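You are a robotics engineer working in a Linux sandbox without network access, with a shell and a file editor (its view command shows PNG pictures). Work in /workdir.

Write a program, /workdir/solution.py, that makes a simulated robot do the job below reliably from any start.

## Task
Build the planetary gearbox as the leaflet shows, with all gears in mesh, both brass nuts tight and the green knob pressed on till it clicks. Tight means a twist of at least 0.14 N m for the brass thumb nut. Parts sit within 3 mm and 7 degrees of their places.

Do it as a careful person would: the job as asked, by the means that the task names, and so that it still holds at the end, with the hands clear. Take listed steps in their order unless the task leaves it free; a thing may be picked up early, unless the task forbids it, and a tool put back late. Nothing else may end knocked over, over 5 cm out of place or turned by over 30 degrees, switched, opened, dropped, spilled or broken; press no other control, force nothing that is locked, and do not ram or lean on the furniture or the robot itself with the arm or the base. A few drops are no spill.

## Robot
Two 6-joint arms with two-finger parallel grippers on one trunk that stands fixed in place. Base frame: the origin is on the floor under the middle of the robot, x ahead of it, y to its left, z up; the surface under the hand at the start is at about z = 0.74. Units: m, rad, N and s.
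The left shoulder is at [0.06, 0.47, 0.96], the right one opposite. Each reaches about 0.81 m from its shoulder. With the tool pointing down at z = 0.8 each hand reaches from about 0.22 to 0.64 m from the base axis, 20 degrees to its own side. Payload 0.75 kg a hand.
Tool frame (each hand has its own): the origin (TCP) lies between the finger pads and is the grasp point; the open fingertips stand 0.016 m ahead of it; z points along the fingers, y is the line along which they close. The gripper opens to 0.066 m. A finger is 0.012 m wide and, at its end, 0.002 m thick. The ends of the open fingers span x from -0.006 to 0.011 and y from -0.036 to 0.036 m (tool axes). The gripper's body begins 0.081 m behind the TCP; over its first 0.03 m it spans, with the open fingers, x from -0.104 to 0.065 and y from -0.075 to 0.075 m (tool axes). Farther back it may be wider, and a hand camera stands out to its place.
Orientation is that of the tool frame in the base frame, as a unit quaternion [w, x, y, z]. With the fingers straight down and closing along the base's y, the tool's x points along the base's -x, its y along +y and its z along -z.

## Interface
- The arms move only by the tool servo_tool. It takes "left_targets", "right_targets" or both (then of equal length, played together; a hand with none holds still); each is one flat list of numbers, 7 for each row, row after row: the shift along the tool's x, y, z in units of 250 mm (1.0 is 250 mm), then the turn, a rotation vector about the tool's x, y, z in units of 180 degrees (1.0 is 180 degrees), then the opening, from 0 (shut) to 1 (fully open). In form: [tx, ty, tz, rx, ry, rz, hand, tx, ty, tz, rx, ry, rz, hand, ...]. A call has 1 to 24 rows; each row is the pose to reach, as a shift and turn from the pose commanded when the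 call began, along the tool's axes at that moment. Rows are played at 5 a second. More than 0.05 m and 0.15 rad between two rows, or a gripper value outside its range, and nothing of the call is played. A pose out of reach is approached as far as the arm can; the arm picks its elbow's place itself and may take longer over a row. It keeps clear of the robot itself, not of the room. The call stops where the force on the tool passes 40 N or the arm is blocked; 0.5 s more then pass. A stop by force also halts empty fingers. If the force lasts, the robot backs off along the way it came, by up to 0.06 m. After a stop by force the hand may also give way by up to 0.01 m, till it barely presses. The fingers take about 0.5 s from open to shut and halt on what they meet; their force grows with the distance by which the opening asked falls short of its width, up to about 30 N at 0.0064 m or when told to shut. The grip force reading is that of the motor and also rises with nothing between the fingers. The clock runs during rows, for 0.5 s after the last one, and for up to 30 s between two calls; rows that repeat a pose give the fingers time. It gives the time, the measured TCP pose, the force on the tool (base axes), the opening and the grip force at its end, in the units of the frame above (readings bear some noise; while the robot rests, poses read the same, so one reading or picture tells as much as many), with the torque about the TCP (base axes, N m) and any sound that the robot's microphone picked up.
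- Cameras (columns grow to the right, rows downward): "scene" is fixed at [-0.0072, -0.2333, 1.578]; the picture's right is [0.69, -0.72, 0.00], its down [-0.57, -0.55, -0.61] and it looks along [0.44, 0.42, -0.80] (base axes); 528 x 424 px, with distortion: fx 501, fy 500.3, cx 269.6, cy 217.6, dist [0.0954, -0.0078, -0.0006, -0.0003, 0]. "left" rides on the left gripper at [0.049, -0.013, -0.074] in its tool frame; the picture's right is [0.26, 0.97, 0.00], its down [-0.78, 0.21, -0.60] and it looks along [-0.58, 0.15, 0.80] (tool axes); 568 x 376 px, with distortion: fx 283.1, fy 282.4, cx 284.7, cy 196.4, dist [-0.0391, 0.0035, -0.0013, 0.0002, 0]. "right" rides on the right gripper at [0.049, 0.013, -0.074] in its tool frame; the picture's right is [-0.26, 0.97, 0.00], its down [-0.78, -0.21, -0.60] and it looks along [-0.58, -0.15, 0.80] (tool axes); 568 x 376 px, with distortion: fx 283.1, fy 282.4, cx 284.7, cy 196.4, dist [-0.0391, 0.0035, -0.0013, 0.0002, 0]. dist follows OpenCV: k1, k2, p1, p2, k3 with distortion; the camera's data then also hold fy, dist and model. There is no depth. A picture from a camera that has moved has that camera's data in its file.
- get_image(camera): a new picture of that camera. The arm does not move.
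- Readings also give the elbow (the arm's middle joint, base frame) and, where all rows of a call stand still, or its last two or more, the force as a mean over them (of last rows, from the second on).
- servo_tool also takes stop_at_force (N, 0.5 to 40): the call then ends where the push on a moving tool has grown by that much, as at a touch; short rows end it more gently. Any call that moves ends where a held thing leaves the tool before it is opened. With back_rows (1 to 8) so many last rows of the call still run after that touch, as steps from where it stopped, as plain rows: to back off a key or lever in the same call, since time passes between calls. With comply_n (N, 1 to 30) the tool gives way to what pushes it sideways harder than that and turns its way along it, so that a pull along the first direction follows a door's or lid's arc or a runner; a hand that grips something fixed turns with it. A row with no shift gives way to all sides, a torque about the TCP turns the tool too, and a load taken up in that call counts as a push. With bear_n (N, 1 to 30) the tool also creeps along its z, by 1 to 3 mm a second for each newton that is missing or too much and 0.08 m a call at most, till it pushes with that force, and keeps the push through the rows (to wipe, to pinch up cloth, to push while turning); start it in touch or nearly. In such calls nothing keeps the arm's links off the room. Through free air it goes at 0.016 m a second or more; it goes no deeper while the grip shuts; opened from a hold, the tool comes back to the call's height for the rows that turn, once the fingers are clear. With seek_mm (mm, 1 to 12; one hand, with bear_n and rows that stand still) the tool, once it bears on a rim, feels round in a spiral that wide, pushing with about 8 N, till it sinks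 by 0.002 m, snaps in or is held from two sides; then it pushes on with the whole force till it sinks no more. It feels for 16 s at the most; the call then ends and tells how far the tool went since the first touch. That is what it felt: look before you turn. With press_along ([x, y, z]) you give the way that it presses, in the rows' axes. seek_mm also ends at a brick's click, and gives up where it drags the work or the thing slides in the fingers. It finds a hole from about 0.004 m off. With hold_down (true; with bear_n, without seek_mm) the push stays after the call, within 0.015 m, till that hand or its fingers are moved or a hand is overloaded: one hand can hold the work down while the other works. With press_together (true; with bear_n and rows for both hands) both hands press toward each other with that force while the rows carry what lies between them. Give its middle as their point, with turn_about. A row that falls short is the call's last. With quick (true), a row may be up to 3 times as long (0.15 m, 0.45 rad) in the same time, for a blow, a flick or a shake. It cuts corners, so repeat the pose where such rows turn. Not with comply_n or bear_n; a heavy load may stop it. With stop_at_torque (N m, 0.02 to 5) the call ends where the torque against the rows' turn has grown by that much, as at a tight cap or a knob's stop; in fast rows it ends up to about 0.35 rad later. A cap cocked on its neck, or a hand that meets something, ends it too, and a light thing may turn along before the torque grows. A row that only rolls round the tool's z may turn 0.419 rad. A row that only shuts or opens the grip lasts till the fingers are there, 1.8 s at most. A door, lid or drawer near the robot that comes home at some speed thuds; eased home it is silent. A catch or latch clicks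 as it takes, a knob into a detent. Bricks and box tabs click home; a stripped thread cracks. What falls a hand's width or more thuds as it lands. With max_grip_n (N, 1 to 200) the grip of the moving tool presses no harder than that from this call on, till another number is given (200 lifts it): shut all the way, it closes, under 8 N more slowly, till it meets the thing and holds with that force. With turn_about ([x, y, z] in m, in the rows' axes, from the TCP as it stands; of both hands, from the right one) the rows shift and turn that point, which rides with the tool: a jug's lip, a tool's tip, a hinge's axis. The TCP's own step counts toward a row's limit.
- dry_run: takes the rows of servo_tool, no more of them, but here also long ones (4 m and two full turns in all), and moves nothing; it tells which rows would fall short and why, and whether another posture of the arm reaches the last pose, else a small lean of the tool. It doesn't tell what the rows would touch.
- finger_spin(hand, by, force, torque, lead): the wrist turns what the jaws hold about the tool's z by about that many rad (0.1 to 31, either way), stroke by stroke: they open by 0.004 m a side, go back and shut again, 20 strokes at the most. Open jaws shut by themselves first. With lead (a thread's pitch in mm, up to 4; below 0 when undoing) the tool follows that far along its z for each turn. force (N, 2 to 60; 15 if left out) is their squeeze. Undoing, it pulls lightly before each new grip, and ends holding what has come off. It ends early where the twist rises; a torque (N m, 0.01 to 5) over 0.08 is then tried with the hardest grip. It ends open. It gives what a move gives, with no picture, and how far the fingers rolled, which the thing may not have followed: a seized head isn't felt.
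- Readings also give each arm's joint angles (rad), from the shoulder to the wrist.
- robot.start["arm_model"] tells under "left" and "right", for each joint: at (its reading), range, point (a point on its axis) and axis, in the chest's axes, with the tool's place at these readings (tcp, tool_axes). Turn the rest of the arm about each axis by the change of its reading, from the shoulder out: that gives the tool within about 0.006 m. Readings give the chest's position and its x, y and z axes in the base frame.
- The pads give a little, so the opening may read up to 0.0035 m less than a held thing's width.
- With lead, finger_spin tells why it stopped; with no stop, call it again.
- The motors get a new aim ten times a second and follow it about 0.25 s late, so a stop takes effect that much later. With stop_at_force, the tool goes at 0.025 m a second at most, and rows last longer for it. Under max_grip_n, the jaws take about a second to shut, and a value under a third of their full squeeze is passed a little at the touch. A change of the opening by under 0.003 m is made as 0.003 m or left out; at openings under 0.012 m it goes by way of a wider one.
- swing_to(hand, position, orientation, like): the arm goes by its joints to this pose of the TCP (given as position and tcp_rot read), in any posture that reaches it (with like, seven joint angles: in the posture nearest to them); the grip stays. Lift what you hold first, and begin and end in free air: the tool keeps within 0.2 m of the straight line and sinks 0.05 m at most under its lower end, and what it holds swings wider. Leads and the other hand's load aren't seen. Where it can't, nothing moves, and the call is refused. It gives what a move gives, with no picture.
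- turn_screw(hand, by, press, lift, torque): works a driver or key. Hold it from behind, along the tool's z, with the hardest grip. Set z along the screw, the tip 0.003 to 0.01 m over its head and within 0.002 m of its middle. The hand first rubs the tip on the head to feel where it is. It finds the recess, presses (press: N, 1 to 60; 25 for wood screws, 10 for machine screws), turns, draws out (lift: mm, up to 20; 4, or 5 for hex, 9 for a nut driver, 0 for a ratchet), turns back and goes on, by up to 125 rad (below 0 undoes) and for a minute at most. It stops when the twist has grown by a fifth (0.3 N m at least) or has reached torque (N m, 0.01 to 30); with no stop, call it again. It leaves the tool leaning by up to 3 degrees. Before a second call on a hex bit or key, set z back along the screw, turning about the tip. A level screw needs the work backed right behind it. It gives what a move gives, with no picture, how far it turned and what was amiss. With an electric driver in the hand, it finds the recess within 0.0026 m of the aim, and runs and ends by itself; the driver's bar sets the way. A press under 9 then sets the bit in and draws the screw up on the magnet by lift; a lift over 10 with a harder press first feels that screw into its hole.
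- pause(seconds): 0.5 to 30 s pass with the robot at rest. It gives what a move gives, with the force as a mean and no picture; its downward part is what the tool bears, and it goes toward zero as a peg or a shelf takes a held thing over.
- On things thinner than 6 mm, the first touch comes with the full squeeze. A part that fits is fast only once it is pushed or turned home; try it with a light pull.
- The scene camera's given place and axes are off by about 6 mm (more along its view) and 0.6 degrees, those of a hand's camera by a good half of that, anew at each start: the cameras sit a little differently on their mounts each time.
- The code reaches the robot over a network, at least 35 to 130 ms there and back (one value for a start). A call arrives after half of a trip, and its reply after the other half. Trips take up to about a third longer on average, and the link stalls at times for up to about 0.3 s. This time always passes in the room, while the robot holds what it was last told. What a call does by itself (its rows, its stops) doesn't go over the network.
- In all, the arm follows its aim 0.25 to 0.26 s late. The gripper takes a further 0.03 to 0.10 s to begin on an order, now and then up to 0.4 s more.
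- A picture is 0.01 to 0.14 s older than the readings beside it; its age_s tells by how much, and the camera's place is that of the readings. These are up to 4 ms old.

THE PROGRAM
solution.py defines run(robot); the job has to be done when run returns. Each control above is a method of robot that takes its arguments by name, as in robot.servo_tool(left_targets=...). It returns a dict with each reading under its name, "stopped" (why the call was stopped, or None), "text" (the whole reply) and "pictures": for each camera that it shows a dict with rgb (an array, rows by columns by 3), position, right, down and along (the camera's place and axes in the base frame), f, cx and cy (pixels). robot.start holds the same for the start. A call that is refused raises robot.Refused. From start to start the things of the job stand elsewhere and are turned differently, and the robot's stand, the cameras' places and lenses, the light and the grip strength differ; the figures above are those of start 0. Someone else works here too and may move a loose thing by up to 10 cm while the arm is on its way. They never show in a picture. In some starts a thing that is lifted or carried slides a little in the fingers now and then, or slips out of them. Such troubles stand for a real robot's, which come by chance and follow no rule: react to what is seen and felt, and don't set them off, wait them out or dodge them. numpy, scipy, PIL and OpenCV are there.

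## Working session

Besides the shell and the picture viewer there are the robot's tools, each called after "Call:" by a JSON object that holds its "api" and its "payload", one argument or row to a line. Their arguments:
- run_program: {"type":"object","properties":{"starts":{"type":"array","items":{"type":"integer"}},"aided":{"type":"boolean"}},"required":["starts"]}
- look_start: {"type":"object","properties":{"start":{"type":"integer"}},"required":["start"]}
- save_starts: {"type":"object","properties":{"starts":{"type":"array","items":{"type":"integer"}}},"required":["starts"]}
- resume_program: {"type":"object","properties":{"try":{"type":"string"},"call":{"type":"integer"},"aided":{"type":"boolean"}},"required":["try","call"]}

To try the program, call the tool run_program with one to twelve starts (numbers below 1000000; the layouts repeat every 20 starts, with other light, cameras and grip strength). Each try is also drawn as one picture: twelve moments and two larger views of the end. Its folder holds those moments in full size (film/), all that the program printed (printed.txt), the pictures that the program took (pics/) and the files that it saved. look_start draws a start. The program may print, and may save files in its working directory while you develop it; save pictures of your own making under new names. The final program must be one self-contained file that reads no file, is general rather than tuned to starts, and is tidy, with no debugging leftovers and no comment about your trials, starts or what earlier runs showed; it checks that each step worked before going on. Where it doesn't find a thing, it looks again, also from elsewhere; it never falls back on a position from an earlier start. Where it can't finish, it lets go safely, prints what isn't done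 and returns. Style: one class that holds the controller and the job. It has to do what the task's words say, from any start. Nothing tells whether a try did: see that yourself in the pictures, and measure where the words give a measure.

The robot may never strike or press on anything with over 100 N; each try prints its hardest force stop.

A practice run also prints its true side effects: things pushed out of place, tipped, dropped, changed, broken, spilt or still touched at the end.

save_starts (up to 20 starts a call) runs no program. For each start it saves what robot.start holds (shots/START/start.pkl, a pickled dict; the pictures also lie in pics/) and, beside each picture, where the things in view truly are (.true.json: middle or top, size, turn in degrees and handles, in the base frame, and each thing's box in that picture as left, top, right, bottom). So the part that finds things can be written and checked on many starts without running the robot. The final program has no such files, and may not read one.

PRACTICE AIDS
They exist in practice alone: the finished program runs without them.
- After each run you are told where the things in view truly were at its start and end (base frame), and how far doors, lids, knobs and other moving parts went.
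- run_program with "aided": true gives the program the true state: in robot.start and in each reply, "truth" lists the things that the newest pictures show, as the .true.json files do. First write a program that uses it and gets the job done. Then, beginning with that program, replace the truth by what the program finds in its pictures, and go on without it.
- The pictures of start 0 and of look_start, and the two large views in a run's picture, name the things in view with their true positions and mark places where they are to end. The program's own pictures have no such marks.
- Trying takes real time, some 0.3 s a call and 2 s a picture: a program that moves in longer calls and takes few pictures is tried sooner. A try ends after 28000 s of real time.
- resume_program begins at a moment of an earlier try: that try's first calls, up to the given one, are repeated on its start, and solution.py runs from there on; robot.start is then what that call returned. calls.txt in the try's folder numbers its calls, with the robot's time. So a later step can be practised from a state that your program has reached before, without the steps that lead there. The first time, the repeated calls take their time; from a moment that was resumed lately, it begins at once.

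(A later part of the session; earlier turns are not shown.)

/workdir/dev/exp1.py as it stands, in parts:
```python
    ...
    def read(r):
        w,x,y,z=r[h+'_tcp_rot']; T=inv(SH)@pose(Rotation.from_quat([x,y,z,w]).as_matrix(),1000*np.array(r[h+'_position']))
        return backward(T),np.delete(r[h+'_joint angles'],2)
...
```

```bash
cd /workdir; cat src/j_hold.py src/j_nuts.py
```

```text
    # ------------------------------------------------------------ taking and placing

    def sees(self, arm, part, least=0.3):
        score, count = self.look(arm).scores.get(id(part), (0, 0))
        #~ say("  sees", part.kind, score, count, err(self, part))
        return score > least

    def track(self, arm):
        """Follows the held part by sight; where it has slid too far for that, fits it anew."""
        part, view = arm.held, self.look(arm)
        score, count = view.scores.get(id(part), (0, 0))
        #~ say("  sees", part.kind, score, count, err(self, part))
        if score < max(0.65 * part.score, 0.4 * (part.kind != "axle")):
            pinch, others = self.hand(arm) @ shift(z=-3), [body for body in self.scene() if body is not part]
            swivel = 0.1 if part.kind == "axle" else 1
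            guesses = [lifted(pinch, -drop) @ turn(y=angle * DEG * swivel) @ inv(pinch) @ part.pose
                       for drop in (0, -3, 4) for angle in (0, -9, 9, -20, 20, -35, 35)]
            sigma = np.repeat([2, 0.08 * swivel], 3)
            fits = [trial(part.kind, {**self.shapes, "streak": part.shape}, where, [view], others, sigma, (8, 4, 2.5))
                    for where in guesses]
            best, where = max(fits, key=lambda found: found[0])
            #~ say("  regain", score, part.score, best, fits[0][0], gap(part.pose, where) * [1, 1, 1, 57, 57, 57])
            if best > max(1.25 * score, 0.65 * part.score):
                self.put(part, where, sigma / 2)
                part.grip, part.shape, score = inv(self.hand(arm)) @ where, self.shapes[part.kind], best
        part.score += 0.2 * (score - part.score)

    def jostle(self, amount=1.0):
        """Allows for the play of the housing in its brackets and of the parts that turn in it."""
        self.loosen(self.housing, amount * np.array([0.25, 0.25, 0, 0, 0, 0.003]))
        for part in self.parts:
            if part.parent and part.kind in ("carrier", "planet", "sun"):
                self.loosen(part, amount * np.array([0.05, 0.05, 0, 0, 0, 0.02 if part.kind == "carrier" else 0.05]))

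    def may_slide(self, arm, amount=1.0):
        """Allows for a held part to slide up or down in the fingers and to swivel between them."""
        hand = self.hand(arm)
        if arm.held.kind == "axle":  # it mirrors its surroundings, so sight alone cannot tell how it leans
            amount *= 0.1
        self.loosen(arm.held, (0, 0, 0.25 * amount, 0, 0, 0), shift(*hand[:3, 3]))
        self.loosen(arm.held, amount * np.array([0.05, 0.04, 0.03, 0.003, 0.015, 0.003]), hand @ shift(z=-2))

    def shut(self, arm, **options):
        return self.set_opening(arm, 0, 2, **options)

    def reach_down(self, arm, target, low=1.2):
        """Brings the open hand down to the pose that target() gives, or till it touches."""
        for _ in range(4):
            self.hover(arm, backed(target(), 7), 4)
            for _ in range(10):
                way, goal = backing(target()), target()
                height = self.hand(arm)[2, 3] - goal[2, 3]
                sink = np.clip(0.8 * height - 0.2, 0, 3.0)
                off = goal[:3, 3] + way * (height - sink) / way[2] - self.hand(arm)[:3, 3]
                #~ say("   reach", off[:2], height, self.pressure(arm))
                if self.pressure(arm) > 3 or height < 0.8 and np.hypot(*off[:2]) < 1.3:
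                    break
                self.nudge(arm, np.r_[0.7 * off[:2], -sink])
            if height > -low:
                break
        return height

    def grasp(self, part, leg):
        """Shuts the fingers on a part with the planned grip."""
        arm, faint, self.intent = leg.arm, self.faint(part), part.pose @ leg.hand
        if not self.travel(arm, backed(self.intent, 32), min(WIDE, leg.width + PICK_PLAY + 1)):
            raise RuntimeError(f"the hand does not get to the {part.kind}")
        self.loosen(part, (0.5, 0.5, 0.02, 0, 0, 0.02), shift(*part.pose[:3, 3]))
        there = self.sees(arm, part, 0.22) or faint
        if there:
            self.glide(arm, backed(part.pose @ leg.hand, 16))
        if not there or not (self.sees(arm, part, 0.22) or faint):
            raise RuntimeError(f"the {part.kind} is not where it was")
        self.reach_down(arm, lambda: part.pose @ leg.hand)
        self.sees(arm, part)
        #~ say("  at", gap(part.pose @ leg.hand, self.hand(arm)) * [1, 1, 1, 57, 57, 57])
        if np.linalg.norm(gap(part.pose @ leg.hand, self.hand(arm))[:3]) > 5.5:
            raise RuntimeError(f"the fingers do not get round the {part.kind}")
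        self.shut(arm)
        #~ say("  shut", arm.opening, leg.width, gap(part.pose @ leg.hand, self.hand(arm)) * [1, 1, 1, 57, 57, 57])
        if not leg.width - 3.8 < arm.opening < leg.width + 1.5:
            if arm.opening < 2:
                self.misgrips.append((part.kind, carry(part.pose, part.shape.middle)))
            self.set_opening(arm, min(WIDE, leg.width + PICK_PLAY))
            raise RuntimeError(f"the fingers did not close on the {part.kind} as planned")
        self.attach(arm, part, leg.width)
        self.loosen(part, faint * np.array([0.7, 0.7, 2.5, 0, 0, 0]))
        self.loosen(part, (0.15, 1.5, 0.1, 0.03, 0.003, 0.05), self.hand(arm) @ shift(z=-2))
        self.learn(adjoint(inv(part.grip))[[1, 3]] @ self.own_slopes(part),
                   gap(np.eye(4), inv(leg.hand @ part.grip))[[1, 3]], (0.25, 0.015))

    def pick(self, part, leg):
        self.grasp(part, leg)
        self.glide(leg.arm, backed(self.hand(leg.arm), 25), 5)
        self.may_slide(leg.arm, 2)
        part.score *= 0.6
        self.track(leg.arm)
        #~ say("  grip", leg.arm.opening, gap(leg.hand, inv(part.grip)) * [1, 1, 1, 57, 57, 57])

    def release(self, arm):
        """Opens the fingers a little and draws them up and away."""
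        self.drive(arm, [arm.q], free=False)
        self.set_opening(arm, min(WIDE, arm.held.width + PLACE_PLAY + 1.5), 2)
        part = self.detach(arm)
        self.glide(arm, backed(self.hand(arm), 30), 5)
        self.loosen(part, (1, 1, 2, 0.05, 0.05, 0.05))

    def bring(self, arm, place, height):
        """Carries the held part to a height above a place."""
        self.intent = place @ inv(arm.held.grip)
        if not self.travel(arm, lifted(self.intent, height)):
            raise RuntimeError(f"the hand does not get the {arm.held.kind} to its place")
        self.may_slide(arm, 3)
        self.track(arm)

    def set_down(self, arm, place):
        part = arm.held
        self.bring(arm, place, 20)
        self.reach_down(arm, lambda: place @ inv(part.grip))
        self.release(arm)
        self.rest(part)

    def put_aside(self, arm, shun=()):
        """Sets the held part down on a clear spot of the board: as it rests best, or else as it hangs."""
        part = arm.held
        resting, hanging = resting_turns(part.kind), about(2, np.arange(0, 360, 30) * DEG) @ pose(part.pose[:3, :3])
        for turns, height in ((resting, 1), (resting, 5), (hanging, 1), (hanging, 12)):
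            leg = self.plan(part, lifted(self.free_places(part, turns, shun), height), regrip=False)
            if leg:
                self.reframe(part, inv(leg.likeness))
                return self.set_down(arm, leg.place)
        raise RuntimeError(f"there is no room to put the {part.kind} down")

    def make_room(self, part, goals, most):
        """Moves away a loose part without which this one could reach a goal at less than this cost."""
        ways = []
        for other in self.parts:
            if other is not part and other.pose is not None and not other.parent:
                where, other.pose = other.pose, None
                leg, other.pose = self.plan(part, goals), where
                ways += [(leg, other)] if leg and leg.cost < most else []
        if ways:
            leg, other = min(ways, key=lambda way: way[0].cost)
            shun = (part.pose, leg.place)
            self.find(other)
            move = self.plan(other, lifted(self.free_places(other, resting_turns(other.kind), shun), 1), regrip=False)
            if move:
                self.pick(other, move)
                self.put_aside(move.arm, shun)
                self.find(other)
                self.find(part)

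    def fetch(self, part):
        """Gets a part into a hand, in a grip that suits its seat; returns that seat."""
        drop = FITS[part.kind].drop
        for _ in range(5):
            direct = not self.faint(part)  # a lying axle is stood up first, where it shows better
            if not part.arm:
                leg = self.plan(part, lifted(self.seats(part), drop), direct=direct)
                if not leg or leg.cost > 12:
                    self.make_room(part, lifted(self.seats(part), drop), leg.cost - 3 if leg else np.inf)
                    leg = self.plan(part, lifted(self.seats(part), drop), direct=direct)
                if not leg:
                    self.misgrips += [(part.kind, carry(part.pose, part.shape.middle))] * bool(part.score < 1.4 * PLAUSIBLE)
                    raise RuntimeError(f"no hand can take the {part.kind}")
                #~ say("==", part.kind, leg.arm.name, lean(part.pose @ leg.hand), leg.cost, leg.final, leg.hand[:3, 3])
                self.pick(part, leg)
            leg = self.plan(part, lifted(self.seats(part), drop), direct=direct)
            if not leg:
                raise RuntimeError(f"the {part.kind} cannot be taken to its place in this grip")
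            #~ say("  place", leg.cost, leg.final, leg.place[:3, 3], lean(leg.place @ leg.likeness @ inv(part.grip)))
            self.reframe(part, inv(leg.likeness))
            if leg.final:
                return lifted(leg.place, -drop)
            self.set_down(part.arm, leg.place)
            self.find(part)
        raise RuntimeError(f"found no good grip on the {part.kind}")

    def lower(self, arm, aside):
        """Lowers the held part by sight to this offset from its seat; tells if it got well in.

        A broad part is slid about on the rim. A slim one is not, as it would swivel in the fingers.
        """
        part, stuck = arm.held, 0
        fits, radius = FITS[part.kind], min(part.shape.hi[0], 13)
        for _ in range(40):
            pressure = self.pressure(arm)
            self.jostle(1 if gap(self.home(part), part.pose)[2] < fits.entry + 2 else 0.1)
            self.may_slide(arm, 1 if pressure > 1 else 0.3)
            self.track(arm)
            goal = self.home(part)
            off = goal[:3, 3] - part.pose[:3, 3]
            off, height, spin = off[:2], -off[2], heading(goal @ inv(part.pose))
            rim = height + radius * max(0.0, tilt(inv(goal) @ part.pose) - 3 * DEG)
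            stuck = stuck + 1 if pressure > 1.8 else 0
            #~ say("   in", off, height, spin * 57, "tilt", tilt(inv(goal) @ part.pose) * 57, "F", pressure, stuck)
            if height < 0.6 or stuck >= 3 and rim < min(fits.entry - 1.3, fits.drop + 0.5):
                return True
            if part.kind == "nut" and stuck >= 3 and np.hypot(*off) < 0.6 and rim < fits.entry + 0.3:
                return True
            slim = part.kind in ("axle", "sun") and height > fits.entry - 2.4
            if stuck > (2 if slim else 11):
                break
            if rim < fits.entry - 2.4:
                move = 0.6 * beyond(off, 1.2 - 0.2 * min(stuck, 5))
            elif stuck > 4:
                move = 0.9 * (off + 0.45 * np.sqrt(stuck - 4) * np.array([np.cos(1.9 * stuck), np.sin(1.9 * stuck)]))
            else:
                move = 0.9 * beyond(off + aside, 0.7) if stuck else 0.65 * (off + aside)
            wait = fits.entry + 0.8 < height < fits.entry + 3.5 and np.hypot(*(off + aside)) > 1.0
            sink = 0 if wait or pressure > 3.5 + 0.3 * stuck * (rim < fits.entry - 2.4) else 1.2 if stuck else 2.5
            if self.nudge(arm, np.r_[move, -sink], 0.6 * spin, part.grip[:3, 3]):
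                return False
        if part.kind == "nut":  # it may have caught its thread, and must not be pulled then
            return np.hypot(*off) < 2.5 and rim < fits.entry + 3
        return rim < fits.entry - 4 or rim < fits.entry - 0.7 and np.hypot(*off) < 0.5

    def insert(self, arm, seat):
        """Takes the held part to its seat; after each miss it lifts it and tries a little aside."""
        part, entry = arm.held, FITS[arm.held.kind].entry
        self.bring(arm, seat, entry + 16)
        for attempt in range(7 if part.kind == "axle" else 4):
            aside = np.sqrt(attempt) * np.array([np.cos(2.4 * attempt), np.sin(2.4 * attempt)])
            above = shift(*aside, entry + 7) @ self.home(part) @ inv(part.grip)
            if strain(self.joints(arm, above)) > 2.5:
                break
            self.hover(arm, above)
            if self.lower(arm, aside):
                return
        raise RuntimeError(f"the {part.kind} does not go in")

    def take_in_place(self, part):
        """Grips a part where it sits, without lifting it; returns the arm."""
        leg = self.plan(part, part.pose[None], regrip=False)
        if not leg:
            raise RuntimeError(f"no hand can take the {part.kind}")
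        self.grasp(part, leg)
        return leg.arm

    # ------------------------------------------------------------ screwing and pressing

    def easy_run(self, arm, hands, maps, bend):
        """The longest unbroken run of these hand poses that an arm can follow with ease, its elbow so much bent."""
        q = self.joints(arm, hands)
        smooth = np.r_[True, np.abs(np.diff(q, axis=0)).max(1) < 0.3]
        easy = (self.hand_costs(arm, hands, NUT_GAP, maps) < 2.4) & smooth & (q[:, 2] > bend)
        ends = np.flatnonzero(np.r_[True, ~easy, True])
        k = np.diff(ends).argmax()
        return hands[ends[k]:ends[k + 1] - 1]

    def stroke_round(self, nut):
        """The arm with the longest clockwise stroke round a nut, and its hand poses about the origin.

        The straighter the elbow, the more the joints' friction reads as a force, which stops the arm.
        """
        centre, maps, strokes = shift(*self.home(nut)[:3, 3]), self.obstacles(nut), []
        for bend in (1.0, 0.9, 0.8):
            for arm in self.arms:
                for lean in np.r_[0, -45:-14:5] * DEG:
                    #~ if FORCE_LEAN and abs(lean / DEG) < FORCE_LEAN: continue
                    hands = (shift(z=6.5 + 4 * abs(np.sin(lean))) @ about(2, -np.arange(110) * NOTCH)
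                             @ DOWN @ turn(y=lean) @ shift(z=2))
                    run = inv(centre) @ self.easy_run(arm, centre @ hands, maps, bend)[:46]
                    strokes.append((len(run) - 6 * abs(lean), arm, run))
            arm, run = max(strokes, key=lambda stroke: stroke[0])[1:]
            if len(run) > 10:
                break
        if len(run) < 4:
            raise RuntimeError("no hand can turn the nut")
        return arm, run

    def leave(self, arm, nut):
        """Lifts the open fingers off a nut. It centres them first, as they would drag the work along."""
        hand = self.hand(arm)
        off = carry(inv(hand), carry(nut.pose, nut.shape.middle))
        if abs(off[1]) > 2.5 and np.linalg.norm(off) < 22:
            self.glide(arm, hand @ shift(y=off[1]))
        self.glide(arm, backed(self.hand(arm), 25), 5)

    def straddle(self, arm, nut, hand):
        """Sets the open fingers round a nut, unless they stand there already; hand is from the nut."""
        def target():
            return shift(*nut.pose[:3, 3]) @ hand

        self.jostle()
        off = gap(target(), self.hand(arm))
        if np.linalg.norm(off[:3]) > 6 or np.linalg.norm(off[3:]) > 0.1:
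            self.leave(arm, nut)
            if not self.travel(arm, backed(target(), 22), NUT_GAP):
                raise RuntimeError("the hand does not get to the nut")
        self.sees(arm, nut)
        off = self.hand(arm)[:3, 3] - target()[:3, 3]
        if np.hypot(*off[:2]) > 1.8 or not -1.5 < off[2] < 2.2:
            self.reach_down(arm, target)

    def stroke(self, arm, nut, hands, **options):
        """Grips a nut, turns it along these hand poses, lets go and turns back; tells if the torque stopped it."""
        self.straddle(arm, nut, hands[0])
        self.shut(arm)
        if abs(arm.opening - 19.4) > 2:
            self.set_opening(arm, NUT_GAP)
            raise RuntimeError("the fingers did not close on the nut")
        centre, start = carry(nut.pose, (0, 0, 8)), self.hand(arm)
        to_wrist = unit(carry(arm.shoulder @ forward(arm.q + arm.zeros), (0, 0, -WRIST)) - centre)
        axis = to_wrist if to_wrist[2] > np.cos(3 * DEG) else UP
        path = np.array([shift(*centre - UP * (PITCH * angle / (2 * np.pi) + 0.8 * min(angle, 1))) @ turn(*-angle * axis)
                         @ shift(*-centre) @ start for angle in NOTCH * np.arange(len(hands))])

        def reached():
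            return np.argmin([np.linalg.norm(gap(hand, self.hand(arm))[3:]) for hand in path])

        stopped = self.drive(arm, self.joints(arm, path[1:]), free=False, **options)
        height, advance = gap(self.home(nut), nut.pose)[2], PITCH * reached() * NOTCH / (2 * np.pi)
        #~ say("  stroke", reached() * 6, (stopped or "")[-75:-60], arm.opening, arm.twist, round(arm.force), (self.hand(arm)[:3, 3] - path[reached(), :3, 3]).round(1), nut.left, height, nut_truth(self, nut))
        self.set_opening(arm, NUT_GAP, 2)
        for _ in range(3):
            if not self.drive(arm, self.joints(arm, path[reached()::-1])):
                break
        nut.left = max(nut.left, height + 0.8 if height > 2 else 0) - advance
        nut.pose = lifted(nut.pose, -np.clip(height, 0, advance))
        self.loosen(nut, (0, 0, 0.1 + 0.4 * advance, 0, 0, 0))
        return "torque" in (stopped or "")

    def screw_down(self, nut):
        """Runs a nut down its stud and pulls it up till the pads slip, which takes more than the twist asked for.

        An upright hand feels the twist. A leaning one cannot, beside the friction of its joints;
        it goes by the nut's height and gives it more turns than its thread holds, the last in short strokes.
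        """
        arm, hands = self.stroke_round(nut)
        upright = tilt(hands[0] @ DOWN) < 0.01
        #~ say("== screw", arm.name, len(hands) * 6 - 6, lean(hands[0]), self.joints(arm, shift(*nut.pose[:3, 3]) @ hands)[:, 2].min())
        self.travel(arm, backed(shift(*nut.pose[:3, 3]) @ hands[0], 22), NUT_GAP)
        for count in range(int(12 * 60 / (len(hands) - 1)) + 18):
            nut.idling = count * (len(hands) - 1) > 3.5 * 60 and nut.left > THREAD - 1
            if nut.left <= 0 or nut.idling:
                break
            if not upright:
                self.stroke(arm, nut, hands[:max(10, int((nut.left - SPARE - 0.2) * 60))])
            elif self.stroke(arm, nut, hands, stop_at_torque=SNUG):
                self.stroke(arm, nut, hands[:7])
                if self.stroke(arm, nut, hands[:7], stop_at_torque=TIGHT):
                    nut.left = 0
        for _ in range(3 * (upright and nut.left <= 0)):
            self.stroke(arm, nut, hands[:7])
        self.leave(arm, nut)
        if nut.left > 0:
            raise RuntimeError("the nut does not go down")

    def press_on(self, arm):
        """Presses the held knob down ever harder, till it clicks; the shoulder presses, the rest stays put."""
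        start = arm.q.copy()
        for _ in range(12):
            if self.clicked or self.pressure(arm) > 28:
                break
            arm.fine = arm.fine + np.where(np.arange(6) == 1, 0.009, 0.4 * (start - arm.q))
            if self.finish(arm, [arm.fine], arm.q):
                break
            #~ say("  press", self.pressure(arm), self.clicked)
```

```bash
cd /workdir; cat src/k_job.py
```

```text
    # ------------------------------------------------------------ the job

    def of_kind(self, kind):
        return [part for part in self.parts if part.kind == kind]

    def next_part(self):
        return next((part for part in self.parts if not part.done), None)

    def bearer(self, part):
        kind = {"axle": "carrier", "planet": "carrier", "knob": "sun"}.get(part.kind)
        return self.of_kind(kind)[0] if kind else self.housing

    def bearing_of(self, part):
        """The direction in which a part lies from the middle of the housing, and its turn there."""
        local = inv(self.housing.pose) @ part.pose
        return np.arctan2(local[1, 3], local[0, 3]), heading(local)

    def seats(self, part):
        """The poses that a part may take in the gearbox, with its teeth set to mesh."""
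        kind, base = part.kind, self.bearer(part).pose
        if kind == "carrier":
            seats = shift(z=7) @ about(2, np.arange(0, 120, 10) * DEG)
        elif kind == "axle":
            seats = about(2, THIRDS) @ shift(ORBIT, 0, 9)
        elif kind == "planet":
            phase = TOOTH / 2 - 3 * heading(inv(self.housing.pose) @ base)
            seats = about(2, THIRDS) @ shift(ORBIT, 0, 17) @ turn(z=phase)
        elif kind == "sun":
            phases = [2 * way - spin + TOOTH / 2 for way, spin in map(self.bearing_of, self.of_kind("planet"))]
            seats = [shift(z=17) @ turn(z=mean_angle(phases, TOOTH))]
        elif kind == "nut":
            seats = [shift(0, side * STUD, 47) for side in SIDES]
        else:
            seats = [shift(z={"bearing": 6, "ring": 24, "cover": 38, "knob": 35.5}[kind])]
        taken = [other.pose[:2, 3] for other in self.of_kind(kind) if other.parent and other is not part]
        return np.array([seat for seat in base @ np.array(seats)
                         if all(np.hypot(*(seat[:2, 3] - place)) > 15 for place in taken)])

    def home(self, part):
        """The seat nearest to a part, facing as nearly like the part as it may."""
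        seat = min(self.seats(part), key=lambda seat: np.hypot(*(seat[:2, 3] - part.pose[:2, 3])))
        spin = heading(inv(seat) @ part.pose)
        return seat @ turn(z=spin - (wrap(spin, KEYED[part.kind]) if part.kind in KEYED else 0))

    def misfit(self, part):
        """How far a part's middle is aside from its seat and above it, and how the part is tilted."""
        middle = shift(*part.shape.middle)
        off = gap(self.home(part) @ middle, part.pose @ middle)
        return np.hypot(*off[:2]), off[2], np.hypot(*off[3:5])

    def seated(self, part):
        """Tells if a part is seen to sit in its seat; if so, the filter takes it to sit just there."""
        (aside, height, slant), fits = self.misfit(part), FITS[part.kind]
        #~ if aside < 20: say("  left", aside, height, slant * 57, err(self, part))
        fast = aside < 9 and (part.left < THREAD - 1.5 or part.kind == "knob" and self.clicked)
        if not (fast or aside < fits.aside and -9 < height < fits.seated and slant < fits.slant):
            return False
        rise = max(0.0, part.left - SPARE) * (part.kind == "nut")
        self.loosen(part, (aside, aside, abs(height - rise), slant, slant, 0))
        self.pin(part, lifted(self.home(part), rise), (0.1, 0.1, 9 if part.kind == "knob" else 0.1, 0.005, 0.005, 9),
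                 self.bearer(part))
        self.loosen(part, (0, 0, 0.5 * (part.kind == "nut"), 0, 0, 0))
        part.parent = self.bearer(part)
        return True

    def let_go(self, arm):
        """Lets go of the held part, and makes sure that it has stayed in its seat."""
        part = arm.held
        self.release(arm)
        if not (self.sees(arm, part, 0.2) and self.seated(part) or self.inspect(part) and self.seated(part)):
            part.done = False
            raise RuntimeError(f"the {part.kind} is not seen in its place")

    def halfway(self, part):
        """Tells if a part has stuck on its way into its seat, so that pushing is safer than pulling."""
        (aside, height, slant), fits = self.misfit(part), FITS[part.kind]
        if part.kind == "nut":  # one that has caught its thread would lift the whole gearbox
            return aside < 5 and height < 12 and slant < 25 * DEG
        return not part.pushed and aside < 3 and slant < 12 * DEG and fits.seated < height < fits.entry - 1

    def mismatch(self, planet):
        """How far a planet's teeth are turned from where they suit the ring's."""
        way, spin = self.bearing_of(planet)
        return wrap(spin + 2 * way - TOOTH / 2, TOOTH)

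    def set_teeth(self, arm):
        """Turns the held planet on its axle, and swings the carrier by it, till all planets suit the ring."""
        part, others = arm.held, [planet for planet in self.of_kind("planet") if planet.parent]
        for _ in range(8):
            self.jostle()
            self.track(arm)
            swing, own = -mean_angle([self.mismatch(planet) for planet in others], TOOTH) / 3, self.mismatch(part)
            #~ say("   teeth", swing * 57, own * 57, np.array([self.mismatch(p) * 57 for p in others]), self.pressure(arm))
            if max(3 * abs(swing), abs(own)) < 0.55 * MESH_PLAY:
                break
            move = swing * np.cross(UP, part.pose[:3, 3] - self.housing.pose[:3, 3])
            self.nudge(arm, 0.8 * move * [1, 1, 0], -0.8 * (own + 2 * swing), part.grip[:3, 3])

    def check_teeth(self):
        """Makes sure that no planet's teeth are in the ring's way; corrects them by the odd one out."""
        planets = self.of_kind("planet")
        for _ in range(5):
            self.jostle(2)
            self.views_of([carry(self.housing.pose, (0, 0, 38))] * 2, 150)
            misses = np.array([self.mismatch(planet) for planet in planets])
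            #~ say("  teeth", 57 * misses)
            if np.abs(misses).max() < MESH_PLAY:
                return
            arm = self.take_in_place(planets[np.abs(wrap(misses - mean_angle(misses, TOOTH), TOOTH)).argmax()])
            self.set_teeth(arm)
            self.let_go(arm)
        raise RuntimeError("the planets' teeth stay in the ring's way")

    def mount(self, part):
        """Takes a part from wherever it is to its place in the gearbox, and makes it fast there."""
        if part.kind == "ring":
            self.check_teeth()
        self.find(part)
        if part.idling or not self.seated(part):
            part.left, part.pushed, part.idling, self.clicked = THREAD, self.halfway(part), False, False
            if part.pushed:
                arm = self.take_in_place(part)
                self.lower(arm, np.zeros(2))
            else:
                seat = self.fetch(part)
                arm = part.arm
                #~ snapshot(self, "held " + part.kind); self.seat_now = seat
                self.insert(arm, seat)
            #~ snapshot(self, "in " + part.kind)
            if part.kind == "planet":
                self.set_teeth(arm)
            if part.kind == "knob":
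                self.press_on(arm)
            self.let_go(arm)
        if part.kind == "nut":
            #~ snapshot(self, "on nut")
            self.screw_down(part)
        if part.kind == "knob" and not self.clicked:
            self.press_again(part)
        part.done = True
        #~ snapshot(self, part.kind)

    def press_again(self, knob):
        """Takes a new grip on the knob where it sits, and presses it."""
        arm = self.take_in_place(knob)
        self.press_on(arm)
        self.let_go(arm)
        if not self.clicked:
            raise RuntimeError("the knob has not clicked")

    def clear_hands(self):
        """Lifts the working hand away, and has it put down what it holds."""
        for arm in self.arms:
            if not arm.parked:
                if not arm.held and arm.order < 5:
                    self.set_opening(arm, min(WIDE, arm.opening + 8))
                self.glide(arm, backed(self.hand(arm), 30), 5)
            if arm.held:
                self.may_slide(arm, 3)
                self.track(arm)
                self.put_aside(arm)

    def assemble(self):
        """Mounts the parts in the leaflet's order, trying again after mishaps."""
        mishaps, shaken = [], False
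        while self.next_part():
            part = self.next_part()
            try:
                if shaken:
                    self.clear_hands()
                    self.look_over(8)
                shaken, self.intent = False, None
                self.mount(part)
            except Exception as trouble:
                #~ say("TROUBLE", trouble, "" if type(trouble) is RuntimeError else traceback.format_exc()); snapshot(self, "trouble")
                mishaps, shaken = mishaps + [part.slot], True
                if self.intent is not None:
                    self.setbacks.append(self.intent)
                if mishaps.count(part.slot) > 7 or len(mishaps) > 25:
                    raise
                print(f"Trying again: {trouble}.")

    def look_over(self, amount):
        """Two pictures of the gearbox, after it may have been jostled by this much."""
        self.jostle(amount)
        return self.views_of([carry(self.housing.pose, (0, 0, 50))] * 2, 190)

    def unseen(self):
        """The parts on top of the gearbox that a last look does not show in their places."""
        views = self.look_over(2)
        return [part for part in self.parts if part.kind in ("ring", "cover", "nut", "knob")
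                and max(view.scores.get(id(part), (0, 0))[0] for view in views) < 0.2]

    def build(self):
        """Does the whole job, leaves the hands clear and says how it went."""
        try:
            self.take_stock()
            #~ snapshot(self, "found")
            self.assemble()
            for part in self.unseen():
                part.done = False
        except Exception as trouble:
            #~ say("FATAL", traceback.format_exc())
            print(f"Giving up: {trouble}.")
        finally:
            self.withdraw()
            undone = [part.kind for part in self.parts if not part.done]
            print(f"Not done: {', '.join(undone)}." if undone else "The gearbox is built.")

    def withdraw(self):
        """Lets go of whatever is held, and parks both arms."""
        for _ in range(3):
            try:
                self.clear_hands()
                for arm in self.arms:
                    if not arm.parked:
                        self.park(arm)
                return
            except Exception as trouble:
                print(f"While withdrawing: {trouble}.")


def run(robot):
    GearboxBuilder(robot).build()
```

```bash
cd /workdir; cat dev/sub.py; python -m pyflakes --version; python -m pycodestyle --version; python -m black --version; awk 'length>120' solution.py | wc -l; awk 'length>120 {print FILENAME": "FNR": "length": "$0}' solution.py | cut -c1-170; grep -n "twist\|view.sets\|\.scores\|posture" solution.py | cut -c1-140
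```

```text
def sub(f,a,b):
    p='/workdir/'+(f if '/' in f else 'src/'+f); s=open(p).read(); assert s.count(a)==1,(f,a,s.count(a)); open(p,'w').write(s.replace(a,b))
def between(f,a,b,new):
    p='/workdir/'+(f if '/' in f else 'src/'+f); s=open(p).read(); i=s.index(a); j=s.index(b,i) if b else len(s); open(p,'w').write(s[:i]+new+s[j:])
11
solution.py: 809: 123:         if paint in view.odd or np.linalg.norm(hue(COLOURS[body.shape.paints.max()]) - hue(np.array(PAINTS[paint]))) < 0.1:
solution.py: 820: 127:     like = np.clip(along / np.linalg.norm(wanted) / 0.3 - 1.3, 0, 1) * np.clip(4 - 10 * across / np.maximum(along, 0.01), 0, 1)
solution.py: 860: 126:         return ([np.eye(4)], []) if cue == 0 else ([turn(z=a) @ turn(y=-90 * DEG) for a in np.arange(0, 180, 22.5) * DEG], [])
solution.py: 992: 127:             poses = np.array([hand for hand in turns @ shift(aside, 0, depth) if not filled(shape, carry(hand, points)).any()])
solution.py: 1011: 125:     return np.array([*upright, *(turn(z=a * DEG) @ turn(y=t * DEG) for t in LYING.get(kind, []) for a in range(0, 360, 30))])
solution.py: 1303: 123:         self.drive(arm, self.joints(arm, np.r_[straight(self.hand(arm), above), [above], straight(above, target, stride)]))
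solution.py: 1539: 122:             self.pin(part, lifted(level, -afloat), (0.2, 99, 99, 9, 0.01, 9) if lying else (99, 99, 0.1, 0.002, 0.002, 9))
solution.py: 1614: 125:             around = [np.r_[np.minimum(part.last[:2] + offset, (90, 999)), 0] for offset in spun(box(-45, 45, -45, 45), 0.8)]
solution.py: 1750: 121:                     costs[k] += 6 * snags(shape, part.pose, part.pose @ here[which[k]] @ grips.hands[k], grips.widths[k])
solution.py: 1936: 124:                     self.misgrips += [(part.kind, carry(part.pose, part.shape.middle))] * bool(part.score < 1.4 * PLAUSIBLE)
solution.py: 2074: 121:         path = np.array([shift(*centre - UP * (PITCH * angle / (2 * np.pi) + 0.8 * min(angle, 1))) @ turn(*-angle * axis)
692:    """A cost for postures that stretch the arm, crowd the trunk or near the joints' ends; infinite beyond these."""
701:def straight(a, b, stride=12.0, twist=0.1):
704:    count = int(max(np.linalg.norm(d[:3]) / stride, np.linalg.norm(d[3:]) / twist)) + 1
1113:            arm.opening, arm.posture = 1000 * reply[arm.name + "_width"], reply[arm.name + "_joint angles"]
1114:            arm.twist = reply[arm.name + "_wrist_torque"][2]
1376:                                              like=arm.posture))
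1431:        view.pose, view.scores = self.hand(arm) @ arm.mount, scores
1783:        score, count = self.look(arm).scores.get(id(part), (0, 0))
1789:        score, count = view.scores.get(id(part), (0, 0))
2092:        """Runs a nut down its stud and pulls it up till the pads slip, which takes more than the twist asked for.
2094:        An upright hand feels the twist. A leaning one cannot, beside the friction of its joints;
2309:                and max(view.scores.get(id(part), (0, 0))[0] for view in views) < 0.2]
python3.13: No module named pyflakes
python3.13: No module named pycodestyle
python3.13: No module named black
```

```bash
cd /workdir; cat > dev/lint.py <<'E'
import ast,re,collections,sys
src=open('/workdir/solution.py').read(); t=ast.parse(src)
loads=collections.Counter(); stores=collections.Counter(); aload=collections.Counter(); astore=collections.Counter()
for n in ast.walk(t):
    if isinstance(n,ast.Name): (loads if isinstance(n.ctx,ast.Load) else stores)[n.id]+=1
    if isinstance(n,ast.Attribute): (aload if isinstance(n.ctx,ast.Load) else astore)[n.attr]+=1
    if isinstance(n,ast.Call) and getattr(n.func,'id','')=='Record':
        for k in n.keywords: astore[k.arg]+=1
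for n in t.body:
    if isinstance(n,ast.FunctionDef) and not loads[n.name]: print('unused function',n.name)
    if isinstance(n,ast.ClassDef):
        for m in n.body:
            if isinstance(m,ast.FunctionDef) and not aload[m.name] and m.name!='__init__': print('unused method',m.name)
    if isinstance(n,ast.Assign):
        for x in ast.walk(n):
            if isinstance(x,ast.Name) and isinstance(x.ctx,ast.Store) and not loads[x.id]: print('unused const',x.id)
    if isinstance(n,(ast.Import,ast.ImportFrom)):
        for a in n.names:
            if not loads[a.asname or a.name]: print('unused import',a.name)
print('attrs never read',[a for a in astore if not aload[a] and '"%s"'%a not in src])
for f in ast.walk(t):
    if isinstance(f,ast.FunctionDef):
        L={x.id for x in ast.walk(f) if isinstance(x,ast.Name) and isinstance(x.ctx,ast.Load)}
        S={x.id for x in ast.walk(f) if isinstance(x,ast.Name) and isinstance(x.ctx,ast.Store)}|{a.arg for a in f.args.args}
        u=S-L-{'_','self'}
        if u: print('unused in',f.name,u)
        if not ast.get_docstring(f) and len(f.body)>3 and '-d' in sys.argv: print('no doc',f.name,len(f.body))
import builtins
known=set(stores)|set(dir(builtins))|{n.name for n in ast.walk(t) if isinstance(n,(ast.FunctionDef,ast.ClassDef))}|{a.arg for n in ast.walk(t) if isinstance(n,ast.arguments) for a in n.args+[n.kwarg,n.vararg] if a}|{a.asname or a.name for n in ast.walk(t) if isinstance(n,(ast.Import,ast.ImportFrom)) for a in n.names}|{n.name for n in ast.walk(t) if isinstance(n,ast.ExceptHandler)}
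print('undefined',set(loads)-known)
E
python dev/lint.py -d
```

```text
unused method doubt
attrs never read ['twist', None, 'goal']
no doc pose 4
no doc board_layers 4
no doc part_layers 5
no doc distort 5
no doc attempt 5
no doc __init__ 13
no doc detach 4
no doc picture 5
unused in sees {'count'}
unused in track {'count'}
no doc pick 5
no doc set_down 5
undefined set()
```

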